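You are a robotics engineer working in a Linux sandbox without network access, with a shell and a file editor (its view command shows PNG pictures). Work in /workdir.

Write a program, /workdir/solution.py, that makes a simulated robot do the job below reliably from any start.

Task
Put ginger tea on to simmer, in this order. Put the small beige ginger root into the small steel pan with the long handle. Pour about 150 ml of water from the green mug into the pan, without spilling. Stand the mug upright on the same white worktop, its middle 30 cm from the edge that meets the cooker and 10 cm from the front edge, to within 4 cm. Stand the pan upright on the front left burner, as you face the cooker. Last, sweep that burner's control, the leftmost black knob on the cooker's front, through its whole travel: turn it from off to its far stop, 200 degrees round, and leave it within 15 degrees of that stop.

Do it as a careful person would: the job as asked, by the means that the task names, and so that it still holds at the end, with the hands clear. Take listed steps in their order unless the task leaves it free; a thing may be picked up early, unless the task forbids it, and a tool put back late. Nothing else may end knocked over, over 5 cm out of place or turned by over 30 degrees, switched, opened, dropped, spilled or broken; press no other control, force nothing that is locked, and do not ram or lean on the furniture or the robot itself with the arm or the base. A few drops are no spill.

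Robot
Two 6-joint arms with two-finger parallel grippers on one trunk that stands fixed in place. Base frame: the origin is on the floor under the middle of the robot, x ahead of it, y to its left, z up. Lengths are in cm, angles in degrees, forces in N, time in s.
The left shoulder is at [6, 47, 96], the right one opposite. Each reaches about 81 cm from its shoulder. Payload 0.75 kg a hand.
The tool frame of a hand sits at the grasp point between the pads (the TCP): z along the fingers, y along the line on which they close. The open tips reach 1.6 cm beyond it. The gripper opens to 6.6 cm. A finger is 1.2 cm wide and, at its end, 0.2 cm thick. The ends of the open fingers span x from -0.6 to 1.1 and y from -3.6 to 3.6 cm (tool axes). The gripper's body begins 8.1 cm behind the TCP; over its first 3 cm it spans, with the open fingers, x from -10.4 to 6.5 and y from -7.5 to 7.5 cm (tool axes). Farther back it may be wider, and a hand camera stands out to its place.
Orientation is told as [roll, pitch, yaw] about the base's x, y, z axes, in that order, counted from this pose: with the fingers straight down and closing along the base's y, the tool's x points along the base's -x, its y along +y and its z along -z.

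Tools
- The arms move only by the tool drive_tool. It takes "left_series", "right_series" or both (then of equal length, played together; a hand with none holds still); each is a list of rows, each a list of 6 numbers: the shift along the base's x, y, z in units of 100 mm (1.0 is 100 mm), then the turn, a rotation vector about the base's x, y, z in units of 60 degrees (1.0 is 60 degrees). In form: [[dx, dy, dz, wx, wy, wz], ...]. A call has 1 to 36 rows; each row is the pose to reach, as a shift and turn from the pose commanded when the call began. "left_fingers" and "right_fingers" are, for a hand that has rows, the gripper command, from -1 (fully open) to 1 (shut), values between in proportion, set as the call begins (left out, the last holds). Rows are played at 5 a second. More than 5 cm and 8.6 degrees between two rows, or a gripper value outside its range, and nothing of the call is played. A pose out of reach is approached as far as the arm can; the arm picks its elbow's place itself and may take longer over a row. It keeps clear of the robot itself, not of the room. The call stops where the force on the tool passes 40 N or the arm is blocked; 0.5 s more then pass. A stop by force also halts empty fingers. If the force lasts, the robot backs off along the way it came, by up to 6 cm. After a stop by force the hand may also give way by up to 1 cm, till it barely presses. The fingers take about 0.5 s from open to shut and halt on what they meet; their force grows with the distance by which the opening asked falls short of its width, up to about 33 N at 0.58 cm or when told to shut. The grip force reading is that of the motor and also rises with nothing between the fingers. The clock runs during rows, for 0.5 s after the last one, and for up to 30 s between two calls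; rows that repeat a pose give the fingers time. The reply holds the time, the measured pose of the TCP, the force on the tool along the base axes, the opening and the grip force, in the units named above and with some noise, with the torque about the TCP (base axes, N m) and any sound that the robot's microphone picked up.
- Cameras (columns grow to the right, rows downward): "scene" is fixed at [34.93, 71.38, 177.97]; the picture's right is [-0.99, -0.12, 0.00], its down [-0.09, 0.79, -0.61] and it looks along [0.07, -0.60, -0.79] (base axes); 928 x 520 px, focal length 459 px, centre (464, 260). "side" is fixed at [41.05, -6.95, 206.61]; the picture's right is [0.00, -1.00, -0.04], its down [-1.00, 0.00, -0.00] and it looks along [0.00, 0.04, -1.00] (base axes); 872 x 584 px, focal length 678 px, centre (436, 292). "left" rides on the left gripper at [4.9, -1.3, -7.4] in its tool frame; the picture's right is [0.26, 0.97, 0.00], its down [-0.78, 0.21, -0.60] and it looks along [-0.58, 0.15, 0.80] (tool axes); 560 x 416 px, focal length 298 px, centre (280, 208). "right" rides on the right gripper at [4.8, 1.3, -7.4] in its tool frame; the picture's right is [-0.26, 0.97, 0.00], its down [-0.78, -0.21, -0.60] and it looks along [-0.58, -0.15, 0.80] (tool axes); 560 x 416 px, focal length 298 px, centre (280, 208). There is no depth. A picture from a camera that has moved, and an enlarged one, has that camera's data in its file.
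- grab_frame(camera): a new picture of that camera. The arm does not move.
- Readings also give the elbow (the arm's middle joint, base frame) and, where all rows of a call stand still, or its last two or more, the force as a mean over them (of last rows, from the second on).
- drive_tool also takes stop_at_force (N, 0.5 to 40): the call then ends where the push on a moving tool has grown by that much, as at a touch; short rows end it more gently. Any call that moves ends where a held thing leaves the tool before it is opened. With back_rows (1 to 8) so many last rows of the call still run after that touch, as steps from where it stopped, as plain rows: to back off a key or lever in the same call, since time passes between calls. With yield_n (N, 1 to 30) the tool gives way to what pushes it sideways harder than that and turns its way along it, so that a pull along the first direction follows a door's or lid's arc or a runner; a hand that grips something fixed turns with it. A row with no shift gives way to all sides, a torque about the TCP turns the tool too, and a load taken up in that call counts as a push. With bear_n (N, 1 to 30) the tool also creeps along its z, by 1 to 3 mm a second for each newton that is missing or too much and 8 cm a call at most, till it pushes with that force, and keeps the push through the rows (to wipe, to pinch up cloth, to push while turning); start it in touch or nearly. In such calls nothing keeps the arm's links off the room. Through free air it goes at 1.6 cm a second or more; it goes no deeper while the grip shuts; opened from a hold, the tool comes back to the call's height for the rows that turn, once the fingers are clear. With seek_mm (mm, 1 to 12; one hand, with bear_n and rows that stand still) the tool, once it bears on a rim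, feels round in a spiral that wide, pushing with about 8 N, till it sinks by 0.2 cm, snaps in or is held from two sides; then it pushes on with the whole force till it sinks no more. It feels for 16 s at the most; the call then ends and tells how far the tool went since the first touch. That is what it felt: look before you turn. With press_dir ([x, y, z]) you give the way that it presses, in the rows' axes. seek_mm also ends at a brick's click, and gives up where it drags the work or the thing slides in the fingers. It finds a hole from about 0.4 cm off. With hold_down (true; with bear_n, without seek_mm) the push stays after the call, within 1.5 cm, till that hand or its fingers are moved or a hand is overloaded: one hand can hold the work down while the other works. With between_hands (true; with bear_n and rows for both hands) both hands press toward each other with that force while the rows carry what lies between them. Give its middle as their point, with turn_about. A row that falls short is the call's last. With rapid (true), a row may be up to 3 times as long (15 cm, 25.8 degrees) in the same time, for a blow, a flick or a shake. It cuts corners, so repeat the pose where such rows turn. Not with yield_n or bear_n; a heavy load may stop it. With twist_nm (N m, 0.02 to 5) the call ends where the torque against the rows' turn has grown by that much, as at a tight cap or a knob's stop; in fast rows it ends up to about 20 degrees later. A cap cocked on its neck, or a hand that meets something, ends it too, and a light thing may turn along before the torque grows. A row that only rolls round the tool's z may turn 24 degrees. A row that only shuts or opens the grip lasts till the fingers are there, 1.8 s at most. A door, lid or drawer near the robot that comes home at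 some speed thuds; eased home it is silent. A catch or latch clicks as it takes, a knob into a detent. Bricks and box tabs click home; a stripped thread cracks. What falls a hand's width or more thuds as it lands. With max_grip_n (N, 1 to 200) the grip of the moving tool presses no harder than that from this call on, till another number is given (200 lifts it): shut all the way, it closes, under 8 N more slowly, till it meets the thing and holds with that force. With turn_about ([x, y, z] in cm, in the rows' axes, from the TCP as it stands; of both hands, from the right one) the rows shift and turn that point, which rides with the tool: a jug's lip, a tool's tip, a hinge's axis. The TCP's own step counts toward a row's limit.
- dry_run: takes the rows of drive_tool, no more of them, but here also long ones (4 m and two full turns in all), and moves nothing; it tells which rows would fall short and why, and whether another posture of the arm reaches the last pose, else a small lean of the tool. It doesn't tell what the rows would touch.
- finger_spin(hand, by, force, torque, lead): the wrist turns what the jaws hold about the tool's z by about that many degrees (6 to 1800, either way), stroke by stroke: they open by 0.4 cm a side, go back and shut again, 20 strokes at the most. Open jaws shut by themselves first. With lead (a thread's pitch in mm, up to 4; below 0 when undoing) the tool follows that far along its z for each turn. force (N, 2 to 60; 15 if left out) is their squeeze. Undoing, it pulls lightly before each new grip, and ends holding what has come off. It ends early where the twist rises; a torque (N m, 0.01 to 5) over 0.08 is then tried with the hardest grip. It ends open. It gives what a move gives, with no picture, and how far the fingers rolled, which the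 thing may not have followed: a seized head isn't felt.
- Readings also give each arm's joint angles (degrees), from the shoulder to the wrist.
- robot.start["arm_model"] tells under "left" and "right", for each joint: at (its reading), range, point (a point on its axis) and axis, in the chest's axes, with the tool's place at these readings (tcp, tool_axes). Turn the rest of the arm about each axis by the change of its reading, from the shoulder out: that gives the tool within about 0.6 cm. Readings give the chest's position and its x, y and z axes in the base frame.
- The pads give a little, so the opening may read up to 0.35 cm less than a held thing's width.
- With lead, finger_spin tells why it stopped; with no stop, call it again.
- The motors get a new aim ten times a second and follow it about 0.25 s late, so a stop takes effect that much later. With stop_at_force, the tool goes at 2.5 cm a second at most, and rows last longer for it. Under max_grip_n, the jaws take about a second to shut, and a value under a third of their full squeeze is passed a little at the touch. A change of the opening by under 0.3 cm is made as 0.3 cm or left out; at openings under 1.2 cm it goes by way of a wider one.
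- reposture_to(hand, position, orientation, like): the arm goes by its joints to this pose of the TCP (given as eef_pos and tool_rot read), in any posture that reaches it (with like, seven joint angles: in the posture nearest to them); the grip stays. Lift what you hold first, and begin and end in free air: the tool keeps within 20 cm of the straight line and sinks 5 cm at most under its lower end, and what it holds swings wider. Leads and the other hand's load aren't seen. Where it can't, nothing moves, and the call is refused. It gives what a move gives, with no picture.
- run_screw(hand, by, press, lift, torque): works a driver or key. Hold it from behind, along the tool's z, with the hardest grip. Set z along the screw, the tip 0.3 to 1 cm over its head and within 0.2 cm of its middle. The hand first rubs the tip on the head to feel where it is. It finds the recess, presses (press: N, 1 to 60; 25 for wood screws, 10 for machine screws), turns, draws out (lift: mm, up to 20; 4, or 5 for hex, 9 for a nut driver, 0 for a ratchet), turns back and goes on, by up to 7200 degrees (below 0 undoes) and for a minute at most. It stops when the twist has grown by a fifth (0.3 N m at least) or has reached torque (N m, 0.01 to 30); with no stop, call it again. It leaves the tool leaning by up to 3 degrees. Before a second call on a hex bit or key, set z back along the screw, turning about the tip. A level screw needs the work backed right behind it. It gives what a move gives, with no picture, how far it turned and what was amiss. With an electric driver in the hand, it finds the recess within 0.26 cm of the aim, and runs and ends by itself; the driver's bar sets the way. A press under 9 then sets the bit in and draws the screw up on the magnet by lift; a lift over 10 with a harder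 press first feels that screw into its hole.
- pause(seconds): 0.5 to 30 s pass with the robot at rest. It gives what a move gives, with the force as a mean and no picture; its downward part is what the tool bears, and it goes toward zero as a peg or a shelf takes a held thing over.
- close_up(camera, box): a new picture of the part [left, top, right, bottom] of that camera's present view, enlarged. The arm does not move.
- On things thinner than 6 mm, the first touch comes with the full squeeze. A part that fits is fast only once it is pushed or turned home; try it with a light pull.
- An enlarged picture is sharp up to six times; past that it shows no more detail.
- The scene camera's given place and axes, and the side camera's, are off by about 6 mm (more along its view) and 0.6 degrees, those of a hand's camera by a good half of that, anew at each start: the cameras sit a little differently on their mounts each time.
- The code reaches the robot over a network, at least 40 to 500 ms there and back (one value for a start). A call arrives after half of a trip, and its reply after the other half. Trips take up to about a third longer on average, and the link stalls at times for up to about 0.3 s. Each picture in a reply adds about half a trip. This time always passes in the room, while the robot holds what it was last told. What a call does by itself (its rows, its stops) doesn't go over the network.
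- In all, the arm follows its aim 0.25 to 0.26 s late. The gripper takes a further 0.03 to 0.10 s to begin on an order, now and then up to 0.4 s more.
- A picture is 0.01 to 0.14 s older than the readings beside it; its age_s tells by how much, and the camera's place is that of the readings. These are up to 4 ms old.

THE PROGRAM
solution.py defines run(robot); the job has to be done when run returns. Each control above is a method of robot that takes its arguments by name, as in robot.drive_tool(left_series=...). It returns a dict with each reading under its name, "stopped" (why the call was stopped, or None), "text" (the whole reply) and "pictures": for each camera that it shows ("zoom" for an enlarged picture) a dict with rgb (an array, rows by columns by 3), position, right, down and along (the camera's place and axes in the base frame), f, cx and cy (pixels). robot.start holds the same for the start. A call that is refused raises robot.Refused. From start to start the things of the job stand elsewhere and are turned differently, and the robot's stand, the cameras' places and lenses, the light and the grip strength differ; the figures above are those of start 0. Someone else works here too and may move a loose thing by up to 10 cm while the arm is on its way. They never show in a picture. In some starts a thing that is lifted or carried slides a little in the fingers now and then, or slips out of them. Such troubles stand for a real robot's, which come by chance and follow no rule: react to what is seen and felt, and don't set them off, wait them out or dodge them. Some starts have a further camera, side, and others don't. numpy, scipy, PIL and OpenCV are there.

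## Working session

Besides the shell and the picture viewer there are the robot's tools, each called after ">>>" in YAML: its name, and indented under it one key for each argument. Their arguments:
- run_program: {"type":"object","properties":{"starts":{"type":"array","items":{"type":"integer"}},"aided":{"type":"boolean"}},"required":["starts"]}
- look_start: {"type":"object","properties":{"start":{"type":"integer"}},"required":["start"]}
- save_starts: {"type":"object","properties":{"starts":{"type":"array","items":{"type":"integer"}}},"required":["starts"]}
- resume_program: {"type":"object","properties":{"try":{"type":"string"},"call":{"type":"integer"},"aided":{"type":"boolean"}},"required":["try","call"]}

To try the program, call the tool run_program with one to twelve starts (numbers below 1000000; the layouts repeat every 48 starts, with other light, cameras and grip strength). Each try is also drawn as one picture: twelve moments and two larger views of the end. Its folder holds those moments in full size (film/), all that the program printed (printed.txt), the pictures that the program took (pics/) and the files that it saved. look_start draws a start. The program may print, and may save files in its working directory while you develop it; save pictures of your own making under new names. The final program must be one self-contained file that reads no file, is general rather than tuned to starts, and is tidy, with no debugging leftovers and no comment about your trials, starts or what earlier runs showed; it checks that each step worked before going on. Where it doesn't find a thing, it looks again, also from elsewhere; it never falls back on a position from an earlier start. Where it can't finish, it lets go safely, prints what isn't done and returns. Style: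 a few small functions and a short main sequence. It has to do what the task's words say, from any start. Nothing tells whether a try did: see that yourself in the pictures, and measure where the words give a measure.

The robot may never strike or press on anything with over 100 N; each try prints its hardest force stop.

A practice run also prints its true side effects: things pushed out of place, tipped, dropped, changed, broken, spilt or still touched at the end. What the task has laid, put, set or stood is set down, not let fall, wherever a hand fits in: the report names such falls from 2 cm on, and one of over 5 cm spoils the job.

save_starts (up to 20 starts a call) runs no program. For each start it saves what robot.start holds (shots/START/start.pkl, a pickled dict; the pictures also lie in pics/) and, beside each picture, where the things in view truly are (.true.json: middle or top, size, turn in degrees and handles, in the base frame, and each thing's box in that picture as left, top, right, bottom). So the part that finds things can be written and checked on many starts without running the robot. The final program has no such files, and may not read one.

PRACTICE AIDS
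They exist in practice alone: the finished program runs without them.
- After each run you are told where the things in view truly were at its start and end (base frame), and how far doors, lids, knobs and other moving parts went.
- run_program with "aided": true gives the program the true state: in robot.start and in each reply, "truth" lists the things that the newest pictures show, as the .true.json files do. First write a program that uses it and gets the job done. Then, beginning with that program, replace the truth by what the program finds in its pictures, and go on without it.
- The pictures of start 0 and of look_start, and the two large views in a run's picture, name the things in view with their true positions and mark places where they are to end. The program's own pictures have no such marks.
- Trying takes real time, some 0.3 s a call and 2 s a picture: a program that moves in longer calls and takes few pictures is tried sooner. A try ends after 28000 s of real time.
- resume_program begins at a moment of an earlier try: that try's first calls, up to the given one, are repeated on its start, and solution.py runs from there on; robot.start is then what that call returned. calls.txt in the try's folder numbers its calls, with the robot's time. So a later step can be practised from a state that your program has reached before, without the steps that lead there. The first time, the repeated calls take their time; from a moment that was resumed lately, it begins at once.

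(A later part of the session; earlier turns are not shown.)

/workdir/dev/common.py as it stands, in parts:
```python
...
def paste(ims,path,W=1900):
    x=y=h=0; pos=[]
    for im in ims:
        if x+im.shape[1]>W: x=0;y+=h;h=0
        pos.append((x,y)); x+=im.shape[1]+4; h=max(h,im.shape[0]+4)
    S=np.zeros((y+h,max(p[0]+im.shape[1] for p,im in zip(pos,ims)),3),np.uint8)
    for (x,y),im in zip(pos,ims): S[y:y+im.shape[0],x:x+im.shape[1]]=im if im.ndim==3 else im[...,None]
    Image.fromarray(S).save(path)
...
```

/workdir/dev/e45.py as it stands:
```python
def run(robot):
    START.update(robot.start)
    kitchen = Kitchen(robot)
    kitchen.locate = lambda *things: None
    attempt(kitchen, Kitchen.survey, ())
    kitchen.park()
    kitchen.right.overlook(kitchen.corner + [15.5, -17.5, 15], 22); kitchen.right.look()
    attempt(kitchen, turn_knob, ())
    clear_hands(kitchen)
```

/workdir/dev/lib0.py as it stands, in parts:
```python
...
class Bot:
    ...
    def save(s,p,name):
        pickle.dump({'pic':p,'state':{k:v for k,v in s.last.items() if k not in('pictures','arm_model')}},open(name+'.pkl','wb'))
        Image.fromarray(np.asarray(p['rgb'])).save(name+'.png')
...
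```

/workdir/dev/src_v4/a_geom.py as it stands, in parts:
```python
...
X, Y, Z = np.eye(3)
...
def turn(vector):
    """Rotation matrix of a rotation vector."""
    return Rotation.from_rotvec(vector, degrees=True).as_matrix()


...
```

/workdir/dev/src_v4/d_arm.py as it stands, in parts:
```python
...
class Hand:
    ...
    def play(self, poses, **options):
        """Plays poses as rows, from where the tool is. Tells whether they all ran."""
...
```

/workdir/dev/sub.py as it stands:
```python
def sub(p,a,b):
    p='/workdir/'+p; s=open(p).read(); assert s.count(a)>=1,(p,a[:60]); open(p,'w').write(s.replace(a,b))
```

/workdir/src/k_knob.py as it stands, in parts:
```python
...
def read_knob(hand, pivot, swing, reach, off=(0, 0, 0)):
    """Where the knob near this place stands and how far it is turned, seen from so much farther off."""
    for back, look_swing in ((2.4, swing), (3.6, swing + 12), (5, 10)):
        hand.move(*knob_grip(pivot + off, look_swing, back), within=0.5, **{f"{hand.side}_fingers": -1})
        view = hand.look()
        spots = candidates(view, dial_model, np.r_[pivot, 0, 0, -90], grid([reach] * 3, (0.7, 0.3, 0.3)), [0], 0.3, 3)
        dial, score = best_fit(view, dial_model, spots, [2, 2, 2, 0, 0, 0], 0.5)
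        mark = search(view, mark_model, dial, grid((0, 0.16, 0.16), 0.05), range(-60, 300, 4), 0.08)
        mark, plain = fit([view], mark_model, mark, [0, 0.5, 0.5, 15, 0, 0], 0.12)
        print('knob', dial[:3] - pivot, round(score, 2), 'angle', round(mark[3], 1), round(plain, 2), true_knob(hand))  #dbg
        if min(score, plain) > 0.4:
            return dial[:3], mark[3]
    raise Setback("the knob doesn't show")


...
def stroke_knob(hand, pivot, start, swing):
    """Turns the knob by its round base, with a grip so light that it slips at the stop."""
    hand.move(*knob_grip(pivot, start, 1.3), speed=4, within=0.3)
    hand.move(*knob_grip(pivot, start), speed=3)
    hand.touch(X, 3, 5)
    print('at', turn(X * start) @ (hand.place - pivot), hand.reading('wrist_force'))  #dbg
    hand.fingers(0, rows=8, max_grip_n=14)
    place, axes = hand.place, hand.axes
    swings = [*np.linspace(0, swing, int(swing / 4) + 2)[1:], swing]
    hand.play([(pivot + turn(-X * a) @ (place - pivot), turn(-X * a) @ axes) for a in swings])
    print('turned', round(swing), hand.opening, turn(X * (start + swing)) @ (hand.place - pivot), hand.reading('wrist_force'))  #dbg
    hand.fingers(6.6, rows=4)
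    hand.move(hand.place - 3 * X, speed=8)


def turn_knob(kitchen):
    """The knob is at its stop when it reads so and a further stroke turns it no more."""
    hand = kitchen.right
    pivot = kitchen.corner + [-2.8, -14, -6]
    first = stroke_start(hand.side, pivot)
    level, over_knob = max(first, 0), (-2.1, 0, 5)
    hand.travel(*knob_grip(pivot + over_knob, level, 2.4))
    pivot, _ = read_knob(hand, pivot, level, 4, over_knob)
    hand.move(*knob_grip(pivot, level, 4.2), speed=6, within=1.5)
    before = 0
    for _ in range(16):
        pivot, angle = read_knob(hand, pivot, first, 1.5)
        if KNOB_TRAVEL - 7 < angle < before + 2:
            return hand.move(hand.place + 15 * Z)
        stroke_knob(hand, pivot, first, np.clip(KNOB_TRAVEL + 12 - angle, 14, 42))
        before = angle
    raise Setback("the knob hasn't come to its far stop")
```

>>> run_program:
  starts: [24027,14401,4815,14429,14406,14427,24017,24009,24046,24000]
  aided: true

```text
start 24027: the program ran to its end; ended at 204 s after 131 calls; force stops 0; side effects: none; picture: runs/096_start24027/film.png
truly, at the start (base frame, cm): ginger root middle [38.2, 4.4, 92.4], turned -72.0 degrees; milk pan middle [56.9, 6.9, 96.3], turned -125.0 degrees; mug middle [43.4, 17.9, 96.1], turned 150.0 degrees; left worktop top [49.0, 28.0, 91.4], turned -90.0 degrees; front left ring top [51.5, -21.5, 94.6], turned -90.0 degrees; front left knob middle [31.8, -17.9, 85.3], turned to 0.0 degrees (shut 0.0, open 200.0); back right knob middle [31.8, -55.0, 85.3], turned to 0.0 degrees (shut 0.0, open 200.0); burner cap middle [51.5, -62.5, 92.7], turned -90.0 degrees; back left knob middle [31.8, -29.0, 85.3], turned to 0.0 degrees (shut 0.0, open 200.0); front right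 knob middle [31.8, -66.1, 85.3], turned to 0.0 degrees (shut 0.0, open 200.0); burner cap middle [51.5, -21.5, 92.7], turned -90.0 degrees; right hob grate middle [63.2, -59.6, 92.7], turned -90.0 degrees; left hob grate middle [63.2, -24.4, 92.7], turned -90.0 degrees
truly, at the end (base frame, cm): ginger root middle [38.2, 4.4, 92.4], turned -72.0 degrees; milk pan middle [56.9, 6.9, 96.3], turned -125.0 degrees; mug middle [43.4, 17.9, 96.1], turned 150.0 degrees; left worktop top [49.0, 28.0, 91.4], turned -90.0 degrees; front left ring top [51.5, -21.5, 94.6], turned -90.0 degrees; front left knob middle [31.8, -17.9, 85.3], turned to 200.0 degrees (shut 0.0, open 200.0); back right knob middle [31.8, -55.0, 85.3], turned to 0.0 degrees (shut 0.0, open 200.0); back left knob middle [31.8, -29.0, 85.3], turned to 0.0 degrees (shut 0.0, open 200.0); front right knob middle [31.8, -66.1, 85.3], turned to 0.0 degrees (shut 0.0, open 200.0); burner cap middle [51.5, -62.5, 92.7], turned -90.0 degrees; burner cap middle [51.5, -21.5, 92.7], turned -90.0 degrees; right hob grate middle [63.2, -59.6, 92.7], turned -90.0 degrees
truly, parts that move: front left knob turns from 0 (shut) to 200 (open) degrees: 0 at the start, 0 to 200 on the way, 200 at the end; back right knob turns from 0 (shut) to 200 (open) degrees: 0 at the start, 0 to 0 on the way, 0 at the end; back left knob turns from 0 (shut) to 200 (open) degrees: 0 at the start, 0 to 0 on the way, 0 at the end; front right knob turns from 0 (shut) to 200 (open) degrees: 0 at the start, 0 to 0 on the way, 0 at the end; oven door turns from 0 (shut) to 88 (open) degrees: -0 at the start, -0 to -0 on the way, -0 at the end
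STOP stopped in row 6 (right hand): the held thing left the tool; the commanded 
STOP stopped in row 4 (right hand): the held thing left the tool; the commanded 
STOP stopped in row 11 (right hand): the held thing left the tool; the commanded
STOP stopped in row 5 (right hand): the held thing left the tool; the commanded 
STOP stopped in row 4 (right hand): the held thing left the tool; the commanded 
STOP stopped in row 4 (right hand): the held thing left the tool; the commanded

start 14401: the program ran to its end; ended at 160 s after 95 calls; force stops 4, the hardest at 40 N; side effects: none; picture: runs/096_start14401/film.png
truly, at the start (base frame, cm): ginger root middle [33.5, -2.9, 92.4], turned 70.0 degrees; milk pan middle [51.9, 1.9, 96.3], turned -125.0 degrees; mug middle [38.4, 12.9, 96.1], turned 150.0 degrees; left worktop top [44.0, 23.0, 91.4], turned -90.0 degrees; front left ring top [46.5, -26.5, 94.6], turned -90.0 degrees; front left knob middle [26.8, -22.9, 85.3], turned to 0.0 degrees (shut 0.0, open 200.0); back right knob middle [26.8, -60.0, 85.3], turned to 0.0 degrees (shut 0.0, open 200.0); back left knob middle [26.8, -34.0, 85.3], turned to 0.0 degrees (shut 0.0, open 200.0); burner cap middle [46.5, -67.5, 92.7], turned -90.0 degrees; burner cap middle [46.5, -26.5, 92.7], turned -90.0 degrees; right hob grate middle [58.2, -64.6, 92.7], turned -90.0 degrees; front right knob middle [26.8, -71.1, 85.3], turned to 0.0 degrees (shut 0.0, open 200.0); left hob grate middle [58.2, -29.4, 92.7], turned -90.0 degrees
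truly, at the end (base frame, cm): ginger root middle [33.5, -2.9, 92.4], turned 70.0 degrees; milk pan middle [51.9, 1.9, 96.3], turned -125.0 degrees; mug middle [38.4, 12.9, 96.1], turned 150.0 degrees; left worktop top [44.0, 23.0, 91.4], turned -90.0 degrees; front left ring top [46.5, -26.5, 94.6], turned -90.0 degrees; front left knob middle [26.8, -22.9, 85.3], turned to 200.0 degrees (shut 0.0, open 200.0); back right knob middle [26.8, -60.0, 85.3], turned to 0.0 degrees (shut 0.0, open 200.0); back left knob middle [26.8, -34.0, 85.3], turned to 0.0 degrees (shut 0.0, open 200.0); burner cap middle [46.5, -67.5, 92.7], turned -90.0 degrees; burner cap middle [46.5, -26.5, 92.7], turned -90.0 degrees; front right knob middle [26.8, -71.1, 85.3], turned to 0.0 degrees (shut 0.0, open 200.0); right hob grate middle [58.2, -64.6, 92.7], turned -90.0 degrees; left hob grate middle [58.2, -29.4, 92.7], turned -90.0 degrees; orange middle [64.9, 29.8, 98.0], turned -54.0 degrees
truly, parts that move: front left knob turns from 0 (shut) to 200 (open) degrees: 0 at the start, 0 to 200 on the way, 200 at the end; back right knob turns from 0 (shut) to 200 (open) degrees: 0 at the start, 0 to 0 on the way, 0 at the end; back left knob turns from 0 (shut) to 200 (open) degrees: 0 at the start, 0 to 0 on the way, 0 at the end; front right knob turns from 0 (shut) to 200 (open) degrees: 0 at the start, 0 to 0 on the way, 0 at the end; oven door turns from 0 (shut) to 88 (open) degrees: -0 at the start, -0 to -0 on the way, -0 at the end
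STOP stopped in row 12 (right hand): the force on the tool passed its limit at 4
STOP stopped in row 11 (right hand): the force on the tool passed its limit at 4
STOP stopped in row 1 (right hand): the force on the tool passed its limit at 40
STOP stopped in row 12 (right hand): the force on the tool passed its limit at 4

start 4815: the program ran to its end; ended at 192 s after 120 calls; force stops 0; side effects: none; picture: runs/096_start4815/film.png
truly, at the start (base frame, cm): ginger root middle [34.8, 8.1, 92.4], turned 94.0 degrees; milk pan middle [51.9, 11.9, 96.3], turned -125.0 degrees; mug middle [38.4, 22.9, 96.1], turned 150.0 degrees; left worktop top [44.0, 33.0, 91.4], turned -90.0 degrees; front left ring top [46.5, -16.5, 94.6], turned -90.0 degrees; front left knob middle [26.8, -12.9, 85.3], turned to 0.0 degrees (shut 0.0, open 200.0); burner cap middle [46.5, -57.5, 92.7], turned -90.0 degrees; back right knob middle [26.8, -50.0, 85.3], turned to 0.0 degrees (shut 0.0, open 200.0); front right knob middle [26.8, -61.1, 85.3], turned to 0.0 degrees (shut 0.0, open 200.0); right hob grate middle [58.2, -54.6, 92.7], turned -90.0 degrees; back left knob middle [26.8, -24.0, 85.3], turned to 0.0 degrees (shut 0.0, open 200.0); pink gerbera middle [71.2, 8.6, 115.6], turned -90.0 degrees; burner cap middle [46.5, -16.5, 92.7], turned -90.0 degrees; pink gerbera middle [71.4, 13.8, 115.3], turned -90.0 degrees; apple middle [65.5, 25.2, 97.5], turned -104.0 degrees; left hob grate middle [58.2, -19.4, 92.7], turned -90.0 degrees
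truly, at the end (base frame, cm): ginger root middle [34.8, 8.1, 92.4], turned 94.0 degrees; milk pan middle [51.9, 11.9, 96.3], turned -125.0 degrees; mug middle [38.4, 22.9, 96.1], turned 150.0 degrees; left worktop top [44.0, 33.0, 91.4], turned -90.0 degrees; front left ring top [46.5, -16.5, 94.6], turned -90.0 degrees; front left knob middle [26.8, -12.9, 85.3], turned to 199.2 degrees (shut 0.0, open 200.0); back right knob middle [26.8, -50.0, 85.3], turned to 0.0 degrees (shut 0.0, open 200.0); burner cap middle [46.5, -57.5, 92.7], turned -90.0 degrees; front right knob middle [26.8, -61.1, 85.3], turned to 0.0 degrees (shut 0.0, open 200.0); right hob grate middle [58.2, -54.6, 92.7], turned -90.0 degrees; back left knob middle [26.8, -24.0, 85.3], turned to 0.0 degrees (shut 0.0, open 200.0); orange middle [64.9, 39.8, 98.0], turned -54.0 degrees; burner cap middle [46.5, -16.5, 92.7], turned -90.0 degrees
truly, parts that move: front left knob turns from 0 (shut) to 200 (open) degrees: 0 at the start, 0 to 200 on the way, 199.2 at the end; back right knob turns from 0 (shut) to 200 (open) degrees: 0 at the start, 0 to 0 on the way, 0 at the end; front right knob turns from 0 (shut) to 200 (open) degrees: 0 at the start, 0 to 0 on the way, 0 at the end; back left knob turns from 0 (shut) to 200 (open) degrees: 0 at the start, 0 to 0 on the way, 0 at the end; oven door turns from 0 (shut) to 88 (open) degrees: -0 at the start, -0 to -0 on the way, -0 at the end
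STOP stopped in row 3 (right hand): the held thing left the tool; the commanded 
STOP stopped in row 9 (right hand): the held thing left the tool; the commanded 
STOP stopped in row 6 (right hand): the held thing left the tool; the commanded 
STOP stopped in row 4 (right hand): the held thing left the tool; the commanded

start 14429: the program ran to its end; ended at 159 s after 107 calls; force stops 0; side effects: none; picture: runs/096_start14429/film.png
truly, at the start (base frame, cm): ginger root middle [37.8, 11.0, 92.4], turned -84.0 degrees; milk pan middle [56.9, 16.9, 96.3], turned -125.0 degrees; mug middle [43.4, 27.9, 96.1], turned 150.0 degrees; left worktop top [49.0, 38.0, 91.4], turned -90.0 degrees; front left ring top [51.5, -11.5, 94.6], turned -90.0 degrees; front left knob middle [31.8, -7.9, 85.3], turned to 0.0 degrees (shut 0.0, open 200.0); back right knob middle [31.8, -45.0, 85.3], turned to 0.0 degrees (shut 0.0, open 200.0); front right knob middle [31.8, -56.1, 85.3], turned to 0.0 degrees (shut 0.0, open 200.0); burner cap middle [51.5, -52.5, 92.7], turned -90.0 degrees; right hob grate middle [63.2, -49.6, 92.7], turned -90.0 degrees; back left knob middle [31.8, -19.0, 85.3], turned to 0.0 degrees (shut 0.0, open 200.0)
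truly, at the end (base frame, cm): ginger root middle [37.8, 11.0, 92.4], turned -84.0 degrees; milk pan middle [56.9, 16.9, 96.3], turned -125.0 degrees; mug middle [43.4, 27.9, 96.1], turned 150.0 degrees; left worktop top [49.0, 38.0, 91.4], turned -90.0 degrees; front left ring top [51.5, -11.5, 94.6], turned -90.0 degrees; front left knob middle [31.8, -7.9, 85.3], turned to 200.0 degrees (shut 0.0, open 200.0); back right knob middle [31.8, -45.0, 85.3], turned to 0.0 degrees (shut 0.0, open 200.0); front right knob middle [31.8, -56.1, 85.3], turned to 0.0 degrees (shut 0.0, open 200.0); burner cap middle [51.5, -52.5, 92.7], turned -90.0 degrees; right hob grate middle [63.2, -49.6, 92.7], turned -90.0 degrees; back left knob middle [31.8, -19.0, 85.3], turned to 0.0 degrees (shut 0.0, open 200.0)
truly, parts that move: front left knob turns from 0 (shut) to 200 (open) degrees: 0 at the start, 0 to 200 on the way, 200 at the end; back right knob turns from 0 (shut) to 200 (open) degrees: 0 at the start, 0 to 0 on the way, 0 at the end; front right knob turns from 0 (shut) to 200 (open) degrees: 0 at the start, 0 to 0 on the way, 0 at the end; back left knob turns from 0 (shut) to 200 (open) degrees: 0 at the start, 0 to 0 on the way, 0 at the end; oven door turns from 0 (shut) to 88 (open) degrees: -0 at the start, -0 to -0 on the way, -0 at the end

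start 14406: the program ran to its end; ended at 168 s after 96 calls; force stops 0; side effects: none; picture: runs/096_start14406/film.png
truly, at the start (base frame, cm): ginger root middle [34.6, -10.2, 92.4], turned 92.0 degrees; milk pan middle [51.9, -8.1, 96.3], turned -125.0 degrees; mug middle [38.4, 2.9, 96.1], turned 150.0 degrees; left worktop top [44.0, 13.0, 91.4], turned -90.0 degrees; front left ring top [46.5, -36.5, 94.6], turned -90.0 degrees; front left knob middle [26.8, -32.9, 85.3], turned to 0.0 degrees (shut 0.0, open 200.0); burner cap middle [46.5, -36.5, 92.7], turned -90.0 degrees; pink gerbera middle [71.2, -11.4, 115.6], turned -90.0 degrees; back left knob middle [26.8, -44.0, 85.3], turned to 0.0 degrees (shut 0.0, open 200.0)
truly, at the end (base frame, cm): ginger root middle [34.6, -10.2, 92.4], turned 92.0 degrees; milk pan middle [51.9, -8.1, 96.3], turned -125.0 degrees; mug middle [38.4, 2.9, 96.1], turned 150.0 degrees; left worktop top [44.0, 13.0, 91.4], turned -90.0 degrees; front left ring top [46.5, -36.5, 94.6], turned -90.0 degrees; front left knob middle [26.8, -32.9, 85.3], turned to 200.0 degrees (shut 0.0, open 200.0); back left knob middle [26.8, -44.0, 85.3], turned to 0.0 degrees (shut 0.0, open 200.0); burner cap middle [46.5, -36.5, 92.7], turned -90.0 degrees; left hob grate middle [58.2, -39.4, 92.7], turned -90.0 degrees; back right knob middle [26.8, -70.0, 85.3], turned to 0.0 degrees (shut 0.0, open 200.0); burner cap middle [46.5, -77.5, 92.7], turned -90.0 degrees
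truly, parts that move: front left knob turns from 0 (shut) to 200 (open) degrees: 0 at the start, 0 to 200 on the way, 200 at the end; back left knob turns from 0 (shut) to 200 (open) degrees: 0 at the start, 0 to 0 on the way, 0 at the end; back right knob turns from 0 (shut) to 200 (open) degrees: 0 at the start, 0 to 0 on the way, 0 at the end; oven door turns from 0 (shut) to 88 (open) degrees: -0 at the start, -0 to -0 on the way, -0 at the end

start 14427: the program ran to its end; ended at 204 s after 115 calls; force stops 0; side effects: none; picture: runs/096_start14427/film.png
truly, at the start (base frame, cm): ginger root middle [38.2, 4.4, 92.4], turned -72.0 degrees; milk pan middle [56.9, 6.9, 96.3], turned -125.0 degrees; mug middle [43.4, 17.9, 96.1], turned 150.0 degrees; left worktop top [49.0, 28.0, 91.4], turned -90.0 degrees; front left ring top [51.5, -21.5, 94.6], turned -90.0 degrees; front left knob middle [31.8, -17.9, 85.3], turned to 0.0 degrees (shut 0.0, open 200.0); back right knob middle [31.8, -55.0, 85.3], turned to 0.0 degrees (shut 0.0, open 200.0); burner cap middle [51.5, -62.5, 92.7], turned -90.0 degrees; back left knob middle [31.8, -29.0, 85.3], turned to 0.0 degrees (shut 0.0, open 200.0); front right knob middle [31.8, -66.1, 85.3], turned to 0.0 degrees (shut 0.0, open 200.0); burner cap middle [51.5, -21.5, 92.7], turned -90.0 degrees; right hob grate middle [63.2, -59.6, 92.7], turned -90.0 degrees; left hob grate middle [63.2, -24.4, 92.7], turned -90.0 degrees
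truly, at the end (base frame, cm): ginger root middle [38.2, 4.4, 92.4], turned -72.0 degrees; milk pan middle [56.9, 6.9, 96.3], turned -125.0 degrees; mug middle [43.4, 17.9, 96.1], turned 150.0 degrees; left worktop top [49.0, 28.0, 91.4], turned -90.0 degrees; front left ring top [51.5, -21.5, 94.6], turned -90.0 degrees; front left knob middle [31.8, -17.9, 85.3], turned to 200.0 degrees (shut 0.0, open 200.0); back right knob middle [31.8, -55.0, 85.3], turned to 0.0 degrees (shut 0.0, open 200.0); back left knob middle [31.8, -29.0, 85.3], turned to 0.0 degrees (shut 0.0, open 200.0); front right knob middle [31.8, -66.1, 85.3], turned to 0.0 degrees (shut 0.0, open 200.0); burner cap middle [51.5, -62.5, 92.7], turned -90.0 degrees; burner cap middle [51.5, -21.5, 92.7], turned -90.0 degrees; right hob grate middle [63.2, -59.6, 92.7], turned -90.0 degrees
truly, parts that move: front left knob turns from 0 (shut) to 200 (open) degrees: 0 at the start, 0 to 200 on the way, 200 at the end; back right knob turns from 0 (shut) to 200 (open) degrees: 0 at the start, 0 to 0 on the way, 0 at the end; back left knob turns from 0 (shut) to 200 (open) degrees: 0 at the start, 0 to 0 on the way, 0 at the end; front right knob turns from 0 (shut) to 200 (open) degrees: 0 at the start, 0 to 0 on the way, 0 at the end; oven door turns from 0 (shut) to 88 (open) degrees: -0 at the start, -0 to -0 on the way, -0 at the end
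STOP stopped in row 7 (right hand): the held thing left the tool; the commanded 
STOP stopped in row 11 (right hand): the held thing left the tool; the commanded
STOP stopped in row 6 (right hand): the held thing left the tool; the commanded

start 24017: the program ran to its end; ended at 184 s after 98 calls; force stops 0; side effects: none; picture: runs/096_start24017/film.png
truly, at the start (base frame, cm): ginger root middle [39.3, 8.2, 92.4], turned 78.0 degrees; milk pan middle [56.9, 11.9, 96.3], turned -125.0 degrees; mug middle [43.4, 22.9, 96.1], turned 150.0 degrees; left worktop top [49.0, 33.0, 91.4], turned -90.0 degrees; front left ring top [51.5, -16.5, 94.6], turned -90.0 degrees; front left knob middle [31.8, -12.9, 85.3], turned to 0.0 degrees (shut 0.0, open 200.0); back right knob middle [31.8, -50.0, 85.3], turned to 0.0 degrees (shut 0.0, open 200.0); burner cap middle [51.5, -57.5, 92.7], turned -90.0 degrees; front right knob middle [31.8, -61.1, 85.3], turned to 0.0 degrees (shut 0.0, open 200.0); back left knob middle [31.8, -24.0, 85.3], turned to 0.0 degrees (shut 0.0, open 200.0); right hob grate middle [63.2, -54.6, 92.7], turned -90.0 degrees; burner cap middle [51.5, -16.5, 92.7], turned -90.0 degrees
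truly, at the end (base frame, cm): ginger root middle [39.3, 8.2, 92.4], turned 78.0 degrees; milk pan middle [56.9, 11.9, 96.3], turned -125.0 degrees; mug middle [43.4, 22.9, 96.1], turned 150.0 degrees; left worktop top [49.0, 33.0, 91.4], turned -90.0 degrees; front left ring top [51.5, -16.5, 94.6], turned -90.0 degrees; front left knob middle [31.8, -12.9, 85.3], turned to 200.0 degrees (shut 0.0, open 200.0); back right knob middle [31.8, -50.0, 85.3], turned to 0.0 degrees (shut 0.0, open 200.0); front right knob middle [31.8, -61.1, 85.3], turned to 0.0 degrees (shut 0.0, open 200.0); burner cap middle [51.5, -57.5, 92.7], turned -90.0 degrees; back left knob middle [31.8, -24.0, 85.3], turned to 0.0 degrees (shut 0.0, open 200.0); right hob grate middle [63.2, -54.6, 92.7], turned -90.0 degrees
truly, parts that move: front left knob turns from 0 (shut) to 200 (open) degrees: 0 at the start, 0 to 200 on the way, 200 at the end; back right knob turns from 0 (shut) to 200 (open) degrees: 0 at the start, 0 to 0 on the way, 0 at the end; front right knob turns from 0 (shut) to 200 (open) degrees: 0 at the start, 0 to 0 on the way, 0 at the end; back left knob turns from 0 (shut) to 200 (open) degrees: 0 at the start, 0 to 0 on the way, 0 at the end; oven door turns from 0 (shut) to 88 (open) degrees: -0 at the start, -0 to -0 on the way, -0 at the end

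start 24009: the program ran to its end; ended at 171 s after 93 calls; force stops 0; side effects: none; picture: runs/096_start24009/film.png
truly, at the start (base frame, cm): ginger root middle [34.2, -9.9, 92.4], turned -83.0 degrees; milk pan middle [51.9, -8.2, 96.3], turned -125.0 degrees; mug middle [38.4, 2.9, 96.1], turned 150.0 degrees; left worktop top [44.0, 13.0, 91.4], turned -90.0 degrees; front left ring top [46.5, -36.5, 94.6], turned -90.0 degrees; front left knob middle [26.8, -32.9, 85.3], turned to 0.0 degrees (shut 0.0, open 200.0); burner cap middle [46.5, -36.5, 92.7], turned -90.0 degrees; pink gerbera middle [71.2, -11.4, 115.6], turned -90.0 degrees
truly, at the end (base frame, cm): ginger root middle [34.2, -9.9, 92.4], turned -83.0 degrees; milk pan middle [51.9, -8.2, 96.3], turned -125.0 degrees; mug middle [38.4, 2.9, 96.1], turned 150.0 degrees; left worktop top [44.0, 13.0, 91.4], turned -90.0 degrees; front left ring top [46.5, -36.5, 94.6], turned -90.0 degrees; front left knob middle [26.8, -32.9, 85.3], turned to 200.0 degrees (shut 0.0, open 200.0); back left knob middle [26.8, -44.0, 85.3], turned to 0.0 degrees (shut 0.0, open 200.0); burner cap middle [46.5, -36.5, 92.7], turned -90.0 degrees; left hob grate middle [58.1, -39.4, 92.7], turned -90.0 degrees; back right knob middle [26.8, -70.0, 85.3], turned to 0.0 degrees (shut 0.0, open 200.0); burner cap middle [46.5, -77.5, 92.7], turned -90.0 degrees
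truly, parts that move: front left knob turns from 0 (shut) to 200 (open) degrees: 0 at the start, 0 to 200 on the way, 200 at the end; back left knob turns from 0 (shut) to 200 (open) degrees: 0 at the start, 0 to 0 on the way, 0 at the end; back right knob turns from 0 (shut) to 200 (open) degrees: 0 at the start, 0 to 0 on the way, 0 at the end; oven door turns from 0 (shut) to 88 (open) degrees: -0 at the start, -0 to -0 on the way, -0 at the end
STOP stopped in row 12 (right hand): the held thing left the tool; the commanded
STOP stopped in row 2 (right hand): the held thing left the tool; the commanded

start 24046: the program ran to its end; ended at 173 s after 100 calls; force stops 0; side effects: none; picture: runs/096_start24046/film.png
truly, at the start (base frame, cm): ginger root middle [39.3, -6.9, 92.4], turned -94.0 degrees; milk pan middle [56.9, -3.2, 96.3], turned -125.0 degrees; mug middle [43.5, 7.9, 96.1], turned 150.0 degrees; left worktop top [49.0, 18.0, 91.4], turned -90.0 degrees; front left ring top [51.5, -31.5, 94.6], turned -90.0 degrees; front left knob middle [31.8, -27.9, 85.3], turned to 0.0 degrees (shut 0.0, open 200.0); burner cap middle [51.5, -31.5, 92.7], turned -90.0 degrees; back left knob middle [31.8, -39.0, 85.3], turned to 0.0 degrees (shut 0.0, open 200.0)
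truly, at the end (base frame, cm): ginger root middle [39.3, -6.9, 92.4], turned -94.0 degrees; milk pan middle [56.9, -3.2, 96.3], turned -125.0 degrees; mug middle [43.5, 7.9, 96.1], turned 150.0 degrees; left worktop top [49.0, 18.0, 91.4], turned -90.0 degrees; front left ring top [51.5, -31.5, 94.6], turned -90.0 degrees; front left knob middle [31.8, -27.9, 85.3], turned to 200.0 degrees (shut 0.0, open 200.0); back left knob middle [31.8, -39.0, 85.3], turned to 0.0 degrees (shut 0.0, open 200.0); back right knob middle [31.8, -65.0, 85.3], turned to 0.0 degrees (shut 0.0, open 200.0); burner cap middle [51.5, -31.5, 92.7], turned -90.0 degrees; burner cap middle [51.5, -72.5, 92.7], turned -90.0 degrees; front right knob middle [31.8, -76.1, 85.3], turned to 0.0 degrees (shut 0.0, open 200.0); left hob grate middle [63.1, -34.4, 92.7], turned -90.0 degrees
truly, parts that move: front left knob turns from 0 (shut) to 200 (open) degrees: 0 at the start, 0 to 200 on the way, 200 at the end; back left knob turns from 0 (shut) to 200 (open) degrees: 0 at the start, 0 to 0 on the way, 0 at the end; back right knob turns from 0 (shut) to 200 (open) degrees: 0 at the start, 0 to 0 on the way, 0 at the end; front right knob turns from 0 (shut) to 200 (open) degrees: 0 at the start, 0 to 0 on the way, 0 at the end; oven door turns from 0 (shut) to 88 (open) degrees: -0 at the start, -0 to -0 on the way, -0 at the end
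STOP stopped in row 4 (right hand): the held thing left the tool; the commanded

start 24000: the program ran to its end; ended at 179 s after 92 calls; force stops 0; side effects: none; picture: runs/096_start24000/film.png
truly, at the start (base frame, cm): ginger root middle [43.6, 0.8, 92.4], turned -80.0 degrees; milk pan middle [61.9, 1.9, 96.3], turned -125.0 degrees; mug middle [48.4, 12.9, 96.1], turned 150.0 degrees; left worktop top [54.0, 23.0, 91.4], turned -90.0 degrees; front left ring top [56.5, -26.5, 94.6], turned -90.0 degrees; front left knob middle [36.8, -22.9, 85.3], turned to 0.0 degrees (shut 0.0, open 200.0); back right knob middle [36.8, -60.0, 85.3], turned to 0.0 degrees (shut 0.0, open 200.0); back left knob middle [36.8, -34.0, 85.3], turned to 0.0 degrees (shut 0.0, open 200.0); front right knob middle [36.8, -71.1, 85.3], turned to 0.0 degrees (shut 0.0, open 200.0); burner cap middle [56.5, -67.5, 92.7], turned -90.0 degrees; burner cap middle [56.5, -26.5, 92.7], turned -90.0 degrees
truly, at the end (base frame, cm): ginger root middle [43.6, 0.8, 92.4], turned -80.0 degrees; milk pan middle [61.9, 1.9, 96.3], turned -125.0 degrees; mug middle [48.4, 12.9, 96.1], turned 150.0 degrees; left worktop top [54.0, 23.0, 91.4], turned -90.0 degrees; front left ring top [56.5, -26.5, 94.6], turned -90.0 degrees; front left knob middle [36.8, -22.9, 85.3], turned to 200.0 degrees (shut 0.0, open 200.0); back right knob middle [36.8, -60.0, 85.3], turned to 0.0 degrees (shut 0.0, open 200.0); back left knob middle [36.8, -34.0, 85.3], turned to 0.0 degrees (shut 0.0, open 200.0); front right knob middle [36.8, -71.1, 85.3], turned to 0.0 degrees (shut 0.0, open 200.0); burner cap middle [56.5, -67.5, 92.7], turned -90.0 degrees; burner cap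 middle [56.5, -26.5, 92.7], turned -90.0 degrees
truly, parts that move: front left knob turns from 0 (shut) to 200 (open) degrees: 0 at the start, 0 to 200 on the way, 200 at the end; back right knob turns from 0 (shut) to 200 (open) degrees: 0 at the start, 0 to 0 on the way, 0 at the end; back left knob turns from 0 (shut) to 200 (open) degrees: 0 at the start, 0 to 0 on the way, 0 at the end; front right knob turns from 0 (shut) to 200 (open) degrees: 0 at the start, 0 to 0 on the way, 0 at the end; oven door turns from 0 (shut) to 88 (open) degrees: -0 at the start, -0 to -0 on the way, -0 at the end
```

```bash
cd /workdir; for f in runs/096_start*/log.txt; do echo $f; grep -m2 "^knob" $f | cut -c1-70; grep "^knob" $f | awk '{printf "%s ", $NF}' | tr -d ')'; echo; done; sed -n '1,40p' runs/096_start24027/log.txt | grep -v STOP | cut -c1-100
```

```text
runs/096_start14401/log.txt
knob [ 1.26 -2.39 -0.34] 0.65 angle -0.3 0.83 ('true', 0.0)
knob [0.72 0.22 0.32] 0.99 angle 0.3 0.78 ('true', 0.0)
0.0 0.0 37.3 77.7 108.6 152.3 191.9 200.0 200.0 
runs/096_start14406/log.txt
knob [ 1.04 -1.54  0.61] 0.79 angle -0.3 0.75 ('true', 0.0)
knob [-0.33  0.19 -0.05] 0.98 angle -0.1 0.82 ('true', 0.0)
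0.0 0.0 34.7 62.8 102.4 129.8 179.0 200.0 200.0 
runs/096_start14427/log.txt
knob [-1.04  1.26 -0.18] 0.56 angle -2.7 0.67 ('true', 0.0)
knob [-0.9  -0.   -0.57] 0.95 angle -0.0 0.9 ('true', 0.0)
0.0 0.0 44.2 50.0 87.9 118.3 156.4 198.2 192.7 200.0 200.0 
runs/096_start14429/log.txt
knob [ 1.22 -0.88 -0.61] 0.6 angle -0.0 0.68 ('true', 0.0)
knob [0.33 0.15 0.76] 0.96 angle 1.9 0.71 ('true', 0.0)
0.0 0.0 45.8 80.6 117.4 159.5 197.7 200.0 200.0 
runs/096_start24000/log.txt
knob [ 0.96 -0.4  -0.53] 0.61 angle 0.1 0.81 ('true', 0.0)
knob [0.16 0.08 0.22] 0.97 angle 0.1 0.96 ('true', 0.0)
0.0 0.0 39.7 79.9 122.0 167.4 200.0 200.0 
runs/096_start24009/log.txt
knob [ 0.65  0.54 -0.22] 0.69 angle 0.6 0.87 ('true', 0.0)
knob [-0.18  0.    0.02] 0.96 angle 0.0 0.97 ('true', 0.0)
0.0 0.0 41.3 80.0 122.8 154.8 191.5 200.0 200.0 
runs/096_start24017/log.txt
knob [-0.08 -0.49 -0.91] 0.57 angle 1.7 0.71 ('true', 0.0)
knob [ 0.49 -0.05  0.38] 0.98 angle -0.0 0.85 ('true', 0.0)
0.0 0.0 44.8 71.8 119.2 158.8 196.4 200.0 200.0 
runs/096_start24027/log.txt
knob [-1.55  2.46  0.05] 0.66 angle 0.0 0.57 ('true', 0.0)
knob [-0.9  -0.15 -0.31] 0.98 angle -0.1 0.75 ('true', 0.0)
0.0 0.0 36.7 53.9 62.4 90.9 105.7 145.7 156.1 156.1 195.4 200.0 200.0 
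runs/096_start24046/log.txt
knob [-1.39  0.33 -0.81] 0.48 angle -0.0 0.76 ('true', 0.0)
knob [ 0.2  -0.16  0.06] 0.94 angle -0.0 0.77 ('true', 0.0)
0.0 0.0 42.4 52.1 90.9 132.2 171.3 200.0 200.0 
runs/096_start4815/log.txt
knob [-0.83  0.59 -0.82] 0.57 angle 2.3 0.76 ('true', 0.0)
knob [-0.12 -0.24  0.07] 0.96 angle 0.5 0.82 ('true', 0.0)
0.0 0.0 42.6 84.3 126.9 137.2 179.6 193.0 198.1 200.0 199.2 
corner [(array([36.78, -3.99]), 0.95), (array([36.78, -3.93]), 0.85)] [-1.22 -0.89 -0.27]
knob [-1.55  2.46  0.05] 0.66 angle 0.0 0.57 ('true', 0.0)
knob [-0.9  -0.15 -0.31] 0.98 angle -0.1 0.75 ('true', 0.0)
at [-1.79  0.13  1.1 ] [-4.5 -4.  -2.1]
turned 42 5.92 [-0.66 -0.24  1.64] [  9.1 -11.9  -1.3]
knob [ 0.2  -0.03  0.4 ] 0.94 angle 37.5 0.97 ('true', 36.7)
at [-2.17  0.3   1.12] [-9.8 -8.2 -0.5]
turned 42 3.81 [-1.51 -0.64  1.42] [-0.3 -1.6  2. ]
knob [ 0.04 -0.07 -0.23] 0.92 angle 56.4 0.49 ('true', 53.9)
at [-2.43  0.45  0.82] [-9.5 -8.3  1.5]
turned 42 3.94 [-1.97 -0.41  0.84] [0.4 2.2 1.2]
knob [-0.12  0.07 -0.17] 0.89 angle 62.7 0.74 ('true', 62.4)
at [-2.06 -0.13  0.59] [-5.4 -8.3  4.7]
turned 42 3.91 [-1.89 -0.21  0.42] [-0.9  0.3  2.2]
knob [0.   0.01 0.16] 0.99 angle 92.1 0.65 ('true', 90.9)
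at [-2.25  0.37  1.06] [-11.5  -9.4  -0.5]
turned 42 4.11 [-1.72 -0.59  1.12] [0.8 0.6 0.7]
knob [ 0.05 -0.05 -0.07] 0.98 angle 106.9 0.72 ('true', 105.7)
at [-1.97  0.09  0.76] [-6.1 -7.8  3.9]
turned 42 5.92 [-0.83 -0.13  1.05] [ 10.4 -10.7   0. ]
knob [-0.    0.05  0.1 ] 0.98 angle 150.0 0.5 ('true', 145.7)
at [-2.31  0.4   0.99] [-6.4 -7.4 -2.5]
turned 42 3.88 [-1.84 -0.61  1.1 ] [0.4 1.  1.4]
knob [ 0.04 -0.01  0.02] 0.98 angle 163.3 0.38 ('true', 156.1)
knob [0.59 0.01 0.35] 0.96 angle 161.4 0.62 ('true', 156.1)
at [-2.33  0.09  0.99] [-8.1 -8.6 -0.9]
turned 42 5.92 [-1.28 -0.08  1.45] [ 7.9 -8.6 -5.9]
knob [-0.73 -0.03 -0.64] 0.88 angle 192.2 0.45 ('true', 195.4)
at [-2.29 -0.25  0.54] [-4.1 -8.2  4.7]
turned 20 3.43 [-2.15  0.04  0.54] [ 1.8 -3.6  1.6]
knob [0.06 0.05 0.16] 0.99 angle 198.9 0.86 ('true', 200.0)
at [-2.28  0.38  1.1 ] [-9.5 -6.8 -0.1]
turned 14 3.88 [-1.87 -0.04  1.33] [ 0.6 -0.5  2.2]
knob [-0.01 -0.05 -0.15] 0.95 angle 199.4 0.89 ('true', 200.0)
```

```bash
cd /workdir; python3 - <<'E'
from PIL import Image
import glob
ims=[]
for s in (24046,14427,14406,24017,4815,24000):
    ps=sorted(glob.glob(f'runs/096_start{s}/pics/*_right.png'))
    ims.append(Image.open(ps[2]).convert('RGB').resize((480,356)))
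W=Image.new('RGB',(480*3,356*2))
for i,m in enumerate(ims): W.paste(m,(480*(i%3),356*(i//3)))
W.save('dev/v_a.png')
E
grep -n "^def dial_model" -A14 src/c_models.py
```

```text
99:def dial_model(eye):
100-    """The dial plate of a cooker knob; z is the knob's axis, x is up. Its foot is lost against a dark gap."""
101-    around = heading(np.linspace(-140, 140, 41))
102-    return [curve_edge(DIAL_RADIUS * around + 0.2 * Z, -around, eye, "dark")]
103-
104-
105-def mark_model(eye):
106-    """The yellow mark on a knob's bar."""
107-    line = np.linspace(0.6, 1.6, 12)[:, None] * X + 2.9 * Z
108-    return [curve_edge(line + 0.14 * s * Y, -s * Y, eye, "tan") for s in (1, -1)]
109-
110-
111-# ---------------------------------------------------------------- keeping clear
112-
113-def block(xs, ys, zs):
```

View /workdir/dev/v_a.png

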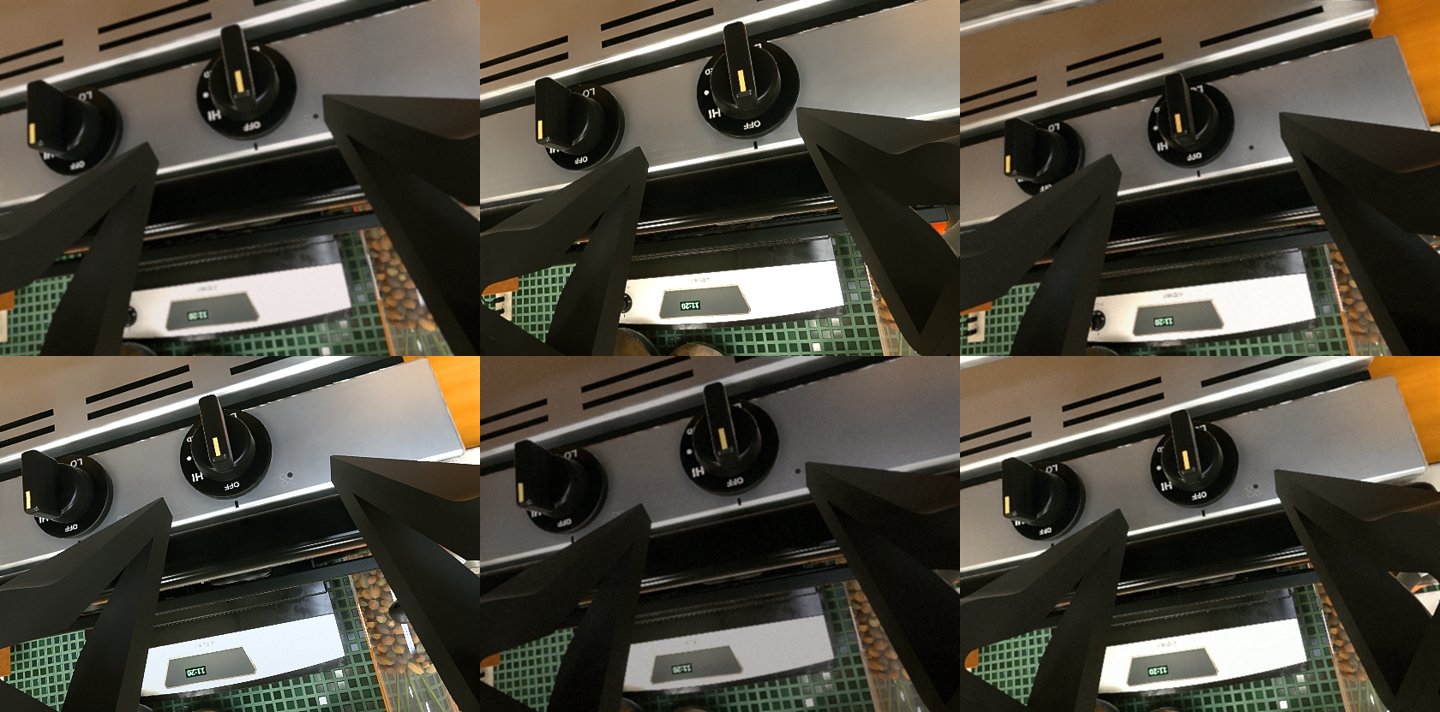

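```bash
cd /workdir/dev; cat > ed.py <<'E'
from sub import sub
sub('src/k_knob.py', "if min(score, plain) > 0.4:", "if score > 0.3 and plain > 0.4:")
sub('src/k_knob.py', "(-2.1, 0, 5)", "(-2.1, 0, 4.2)")
sub('src/k_knob.py', '''    hand.play([(pivot + turn(-X * a) @ (place - pivot), turn(-X * a) @ axes) for a in swings])
''', '''    hand.play([(pivot + turn(-X * a) @ (place - pivot), turn(-X * a) @ axes) for a in swings],
              bear_n=5, press_dir=X.tolist())
''')
E
python3 ed.py; cd ..; dev/mk.sh src/z_main.py dev/e45.py
```

```text
built
```

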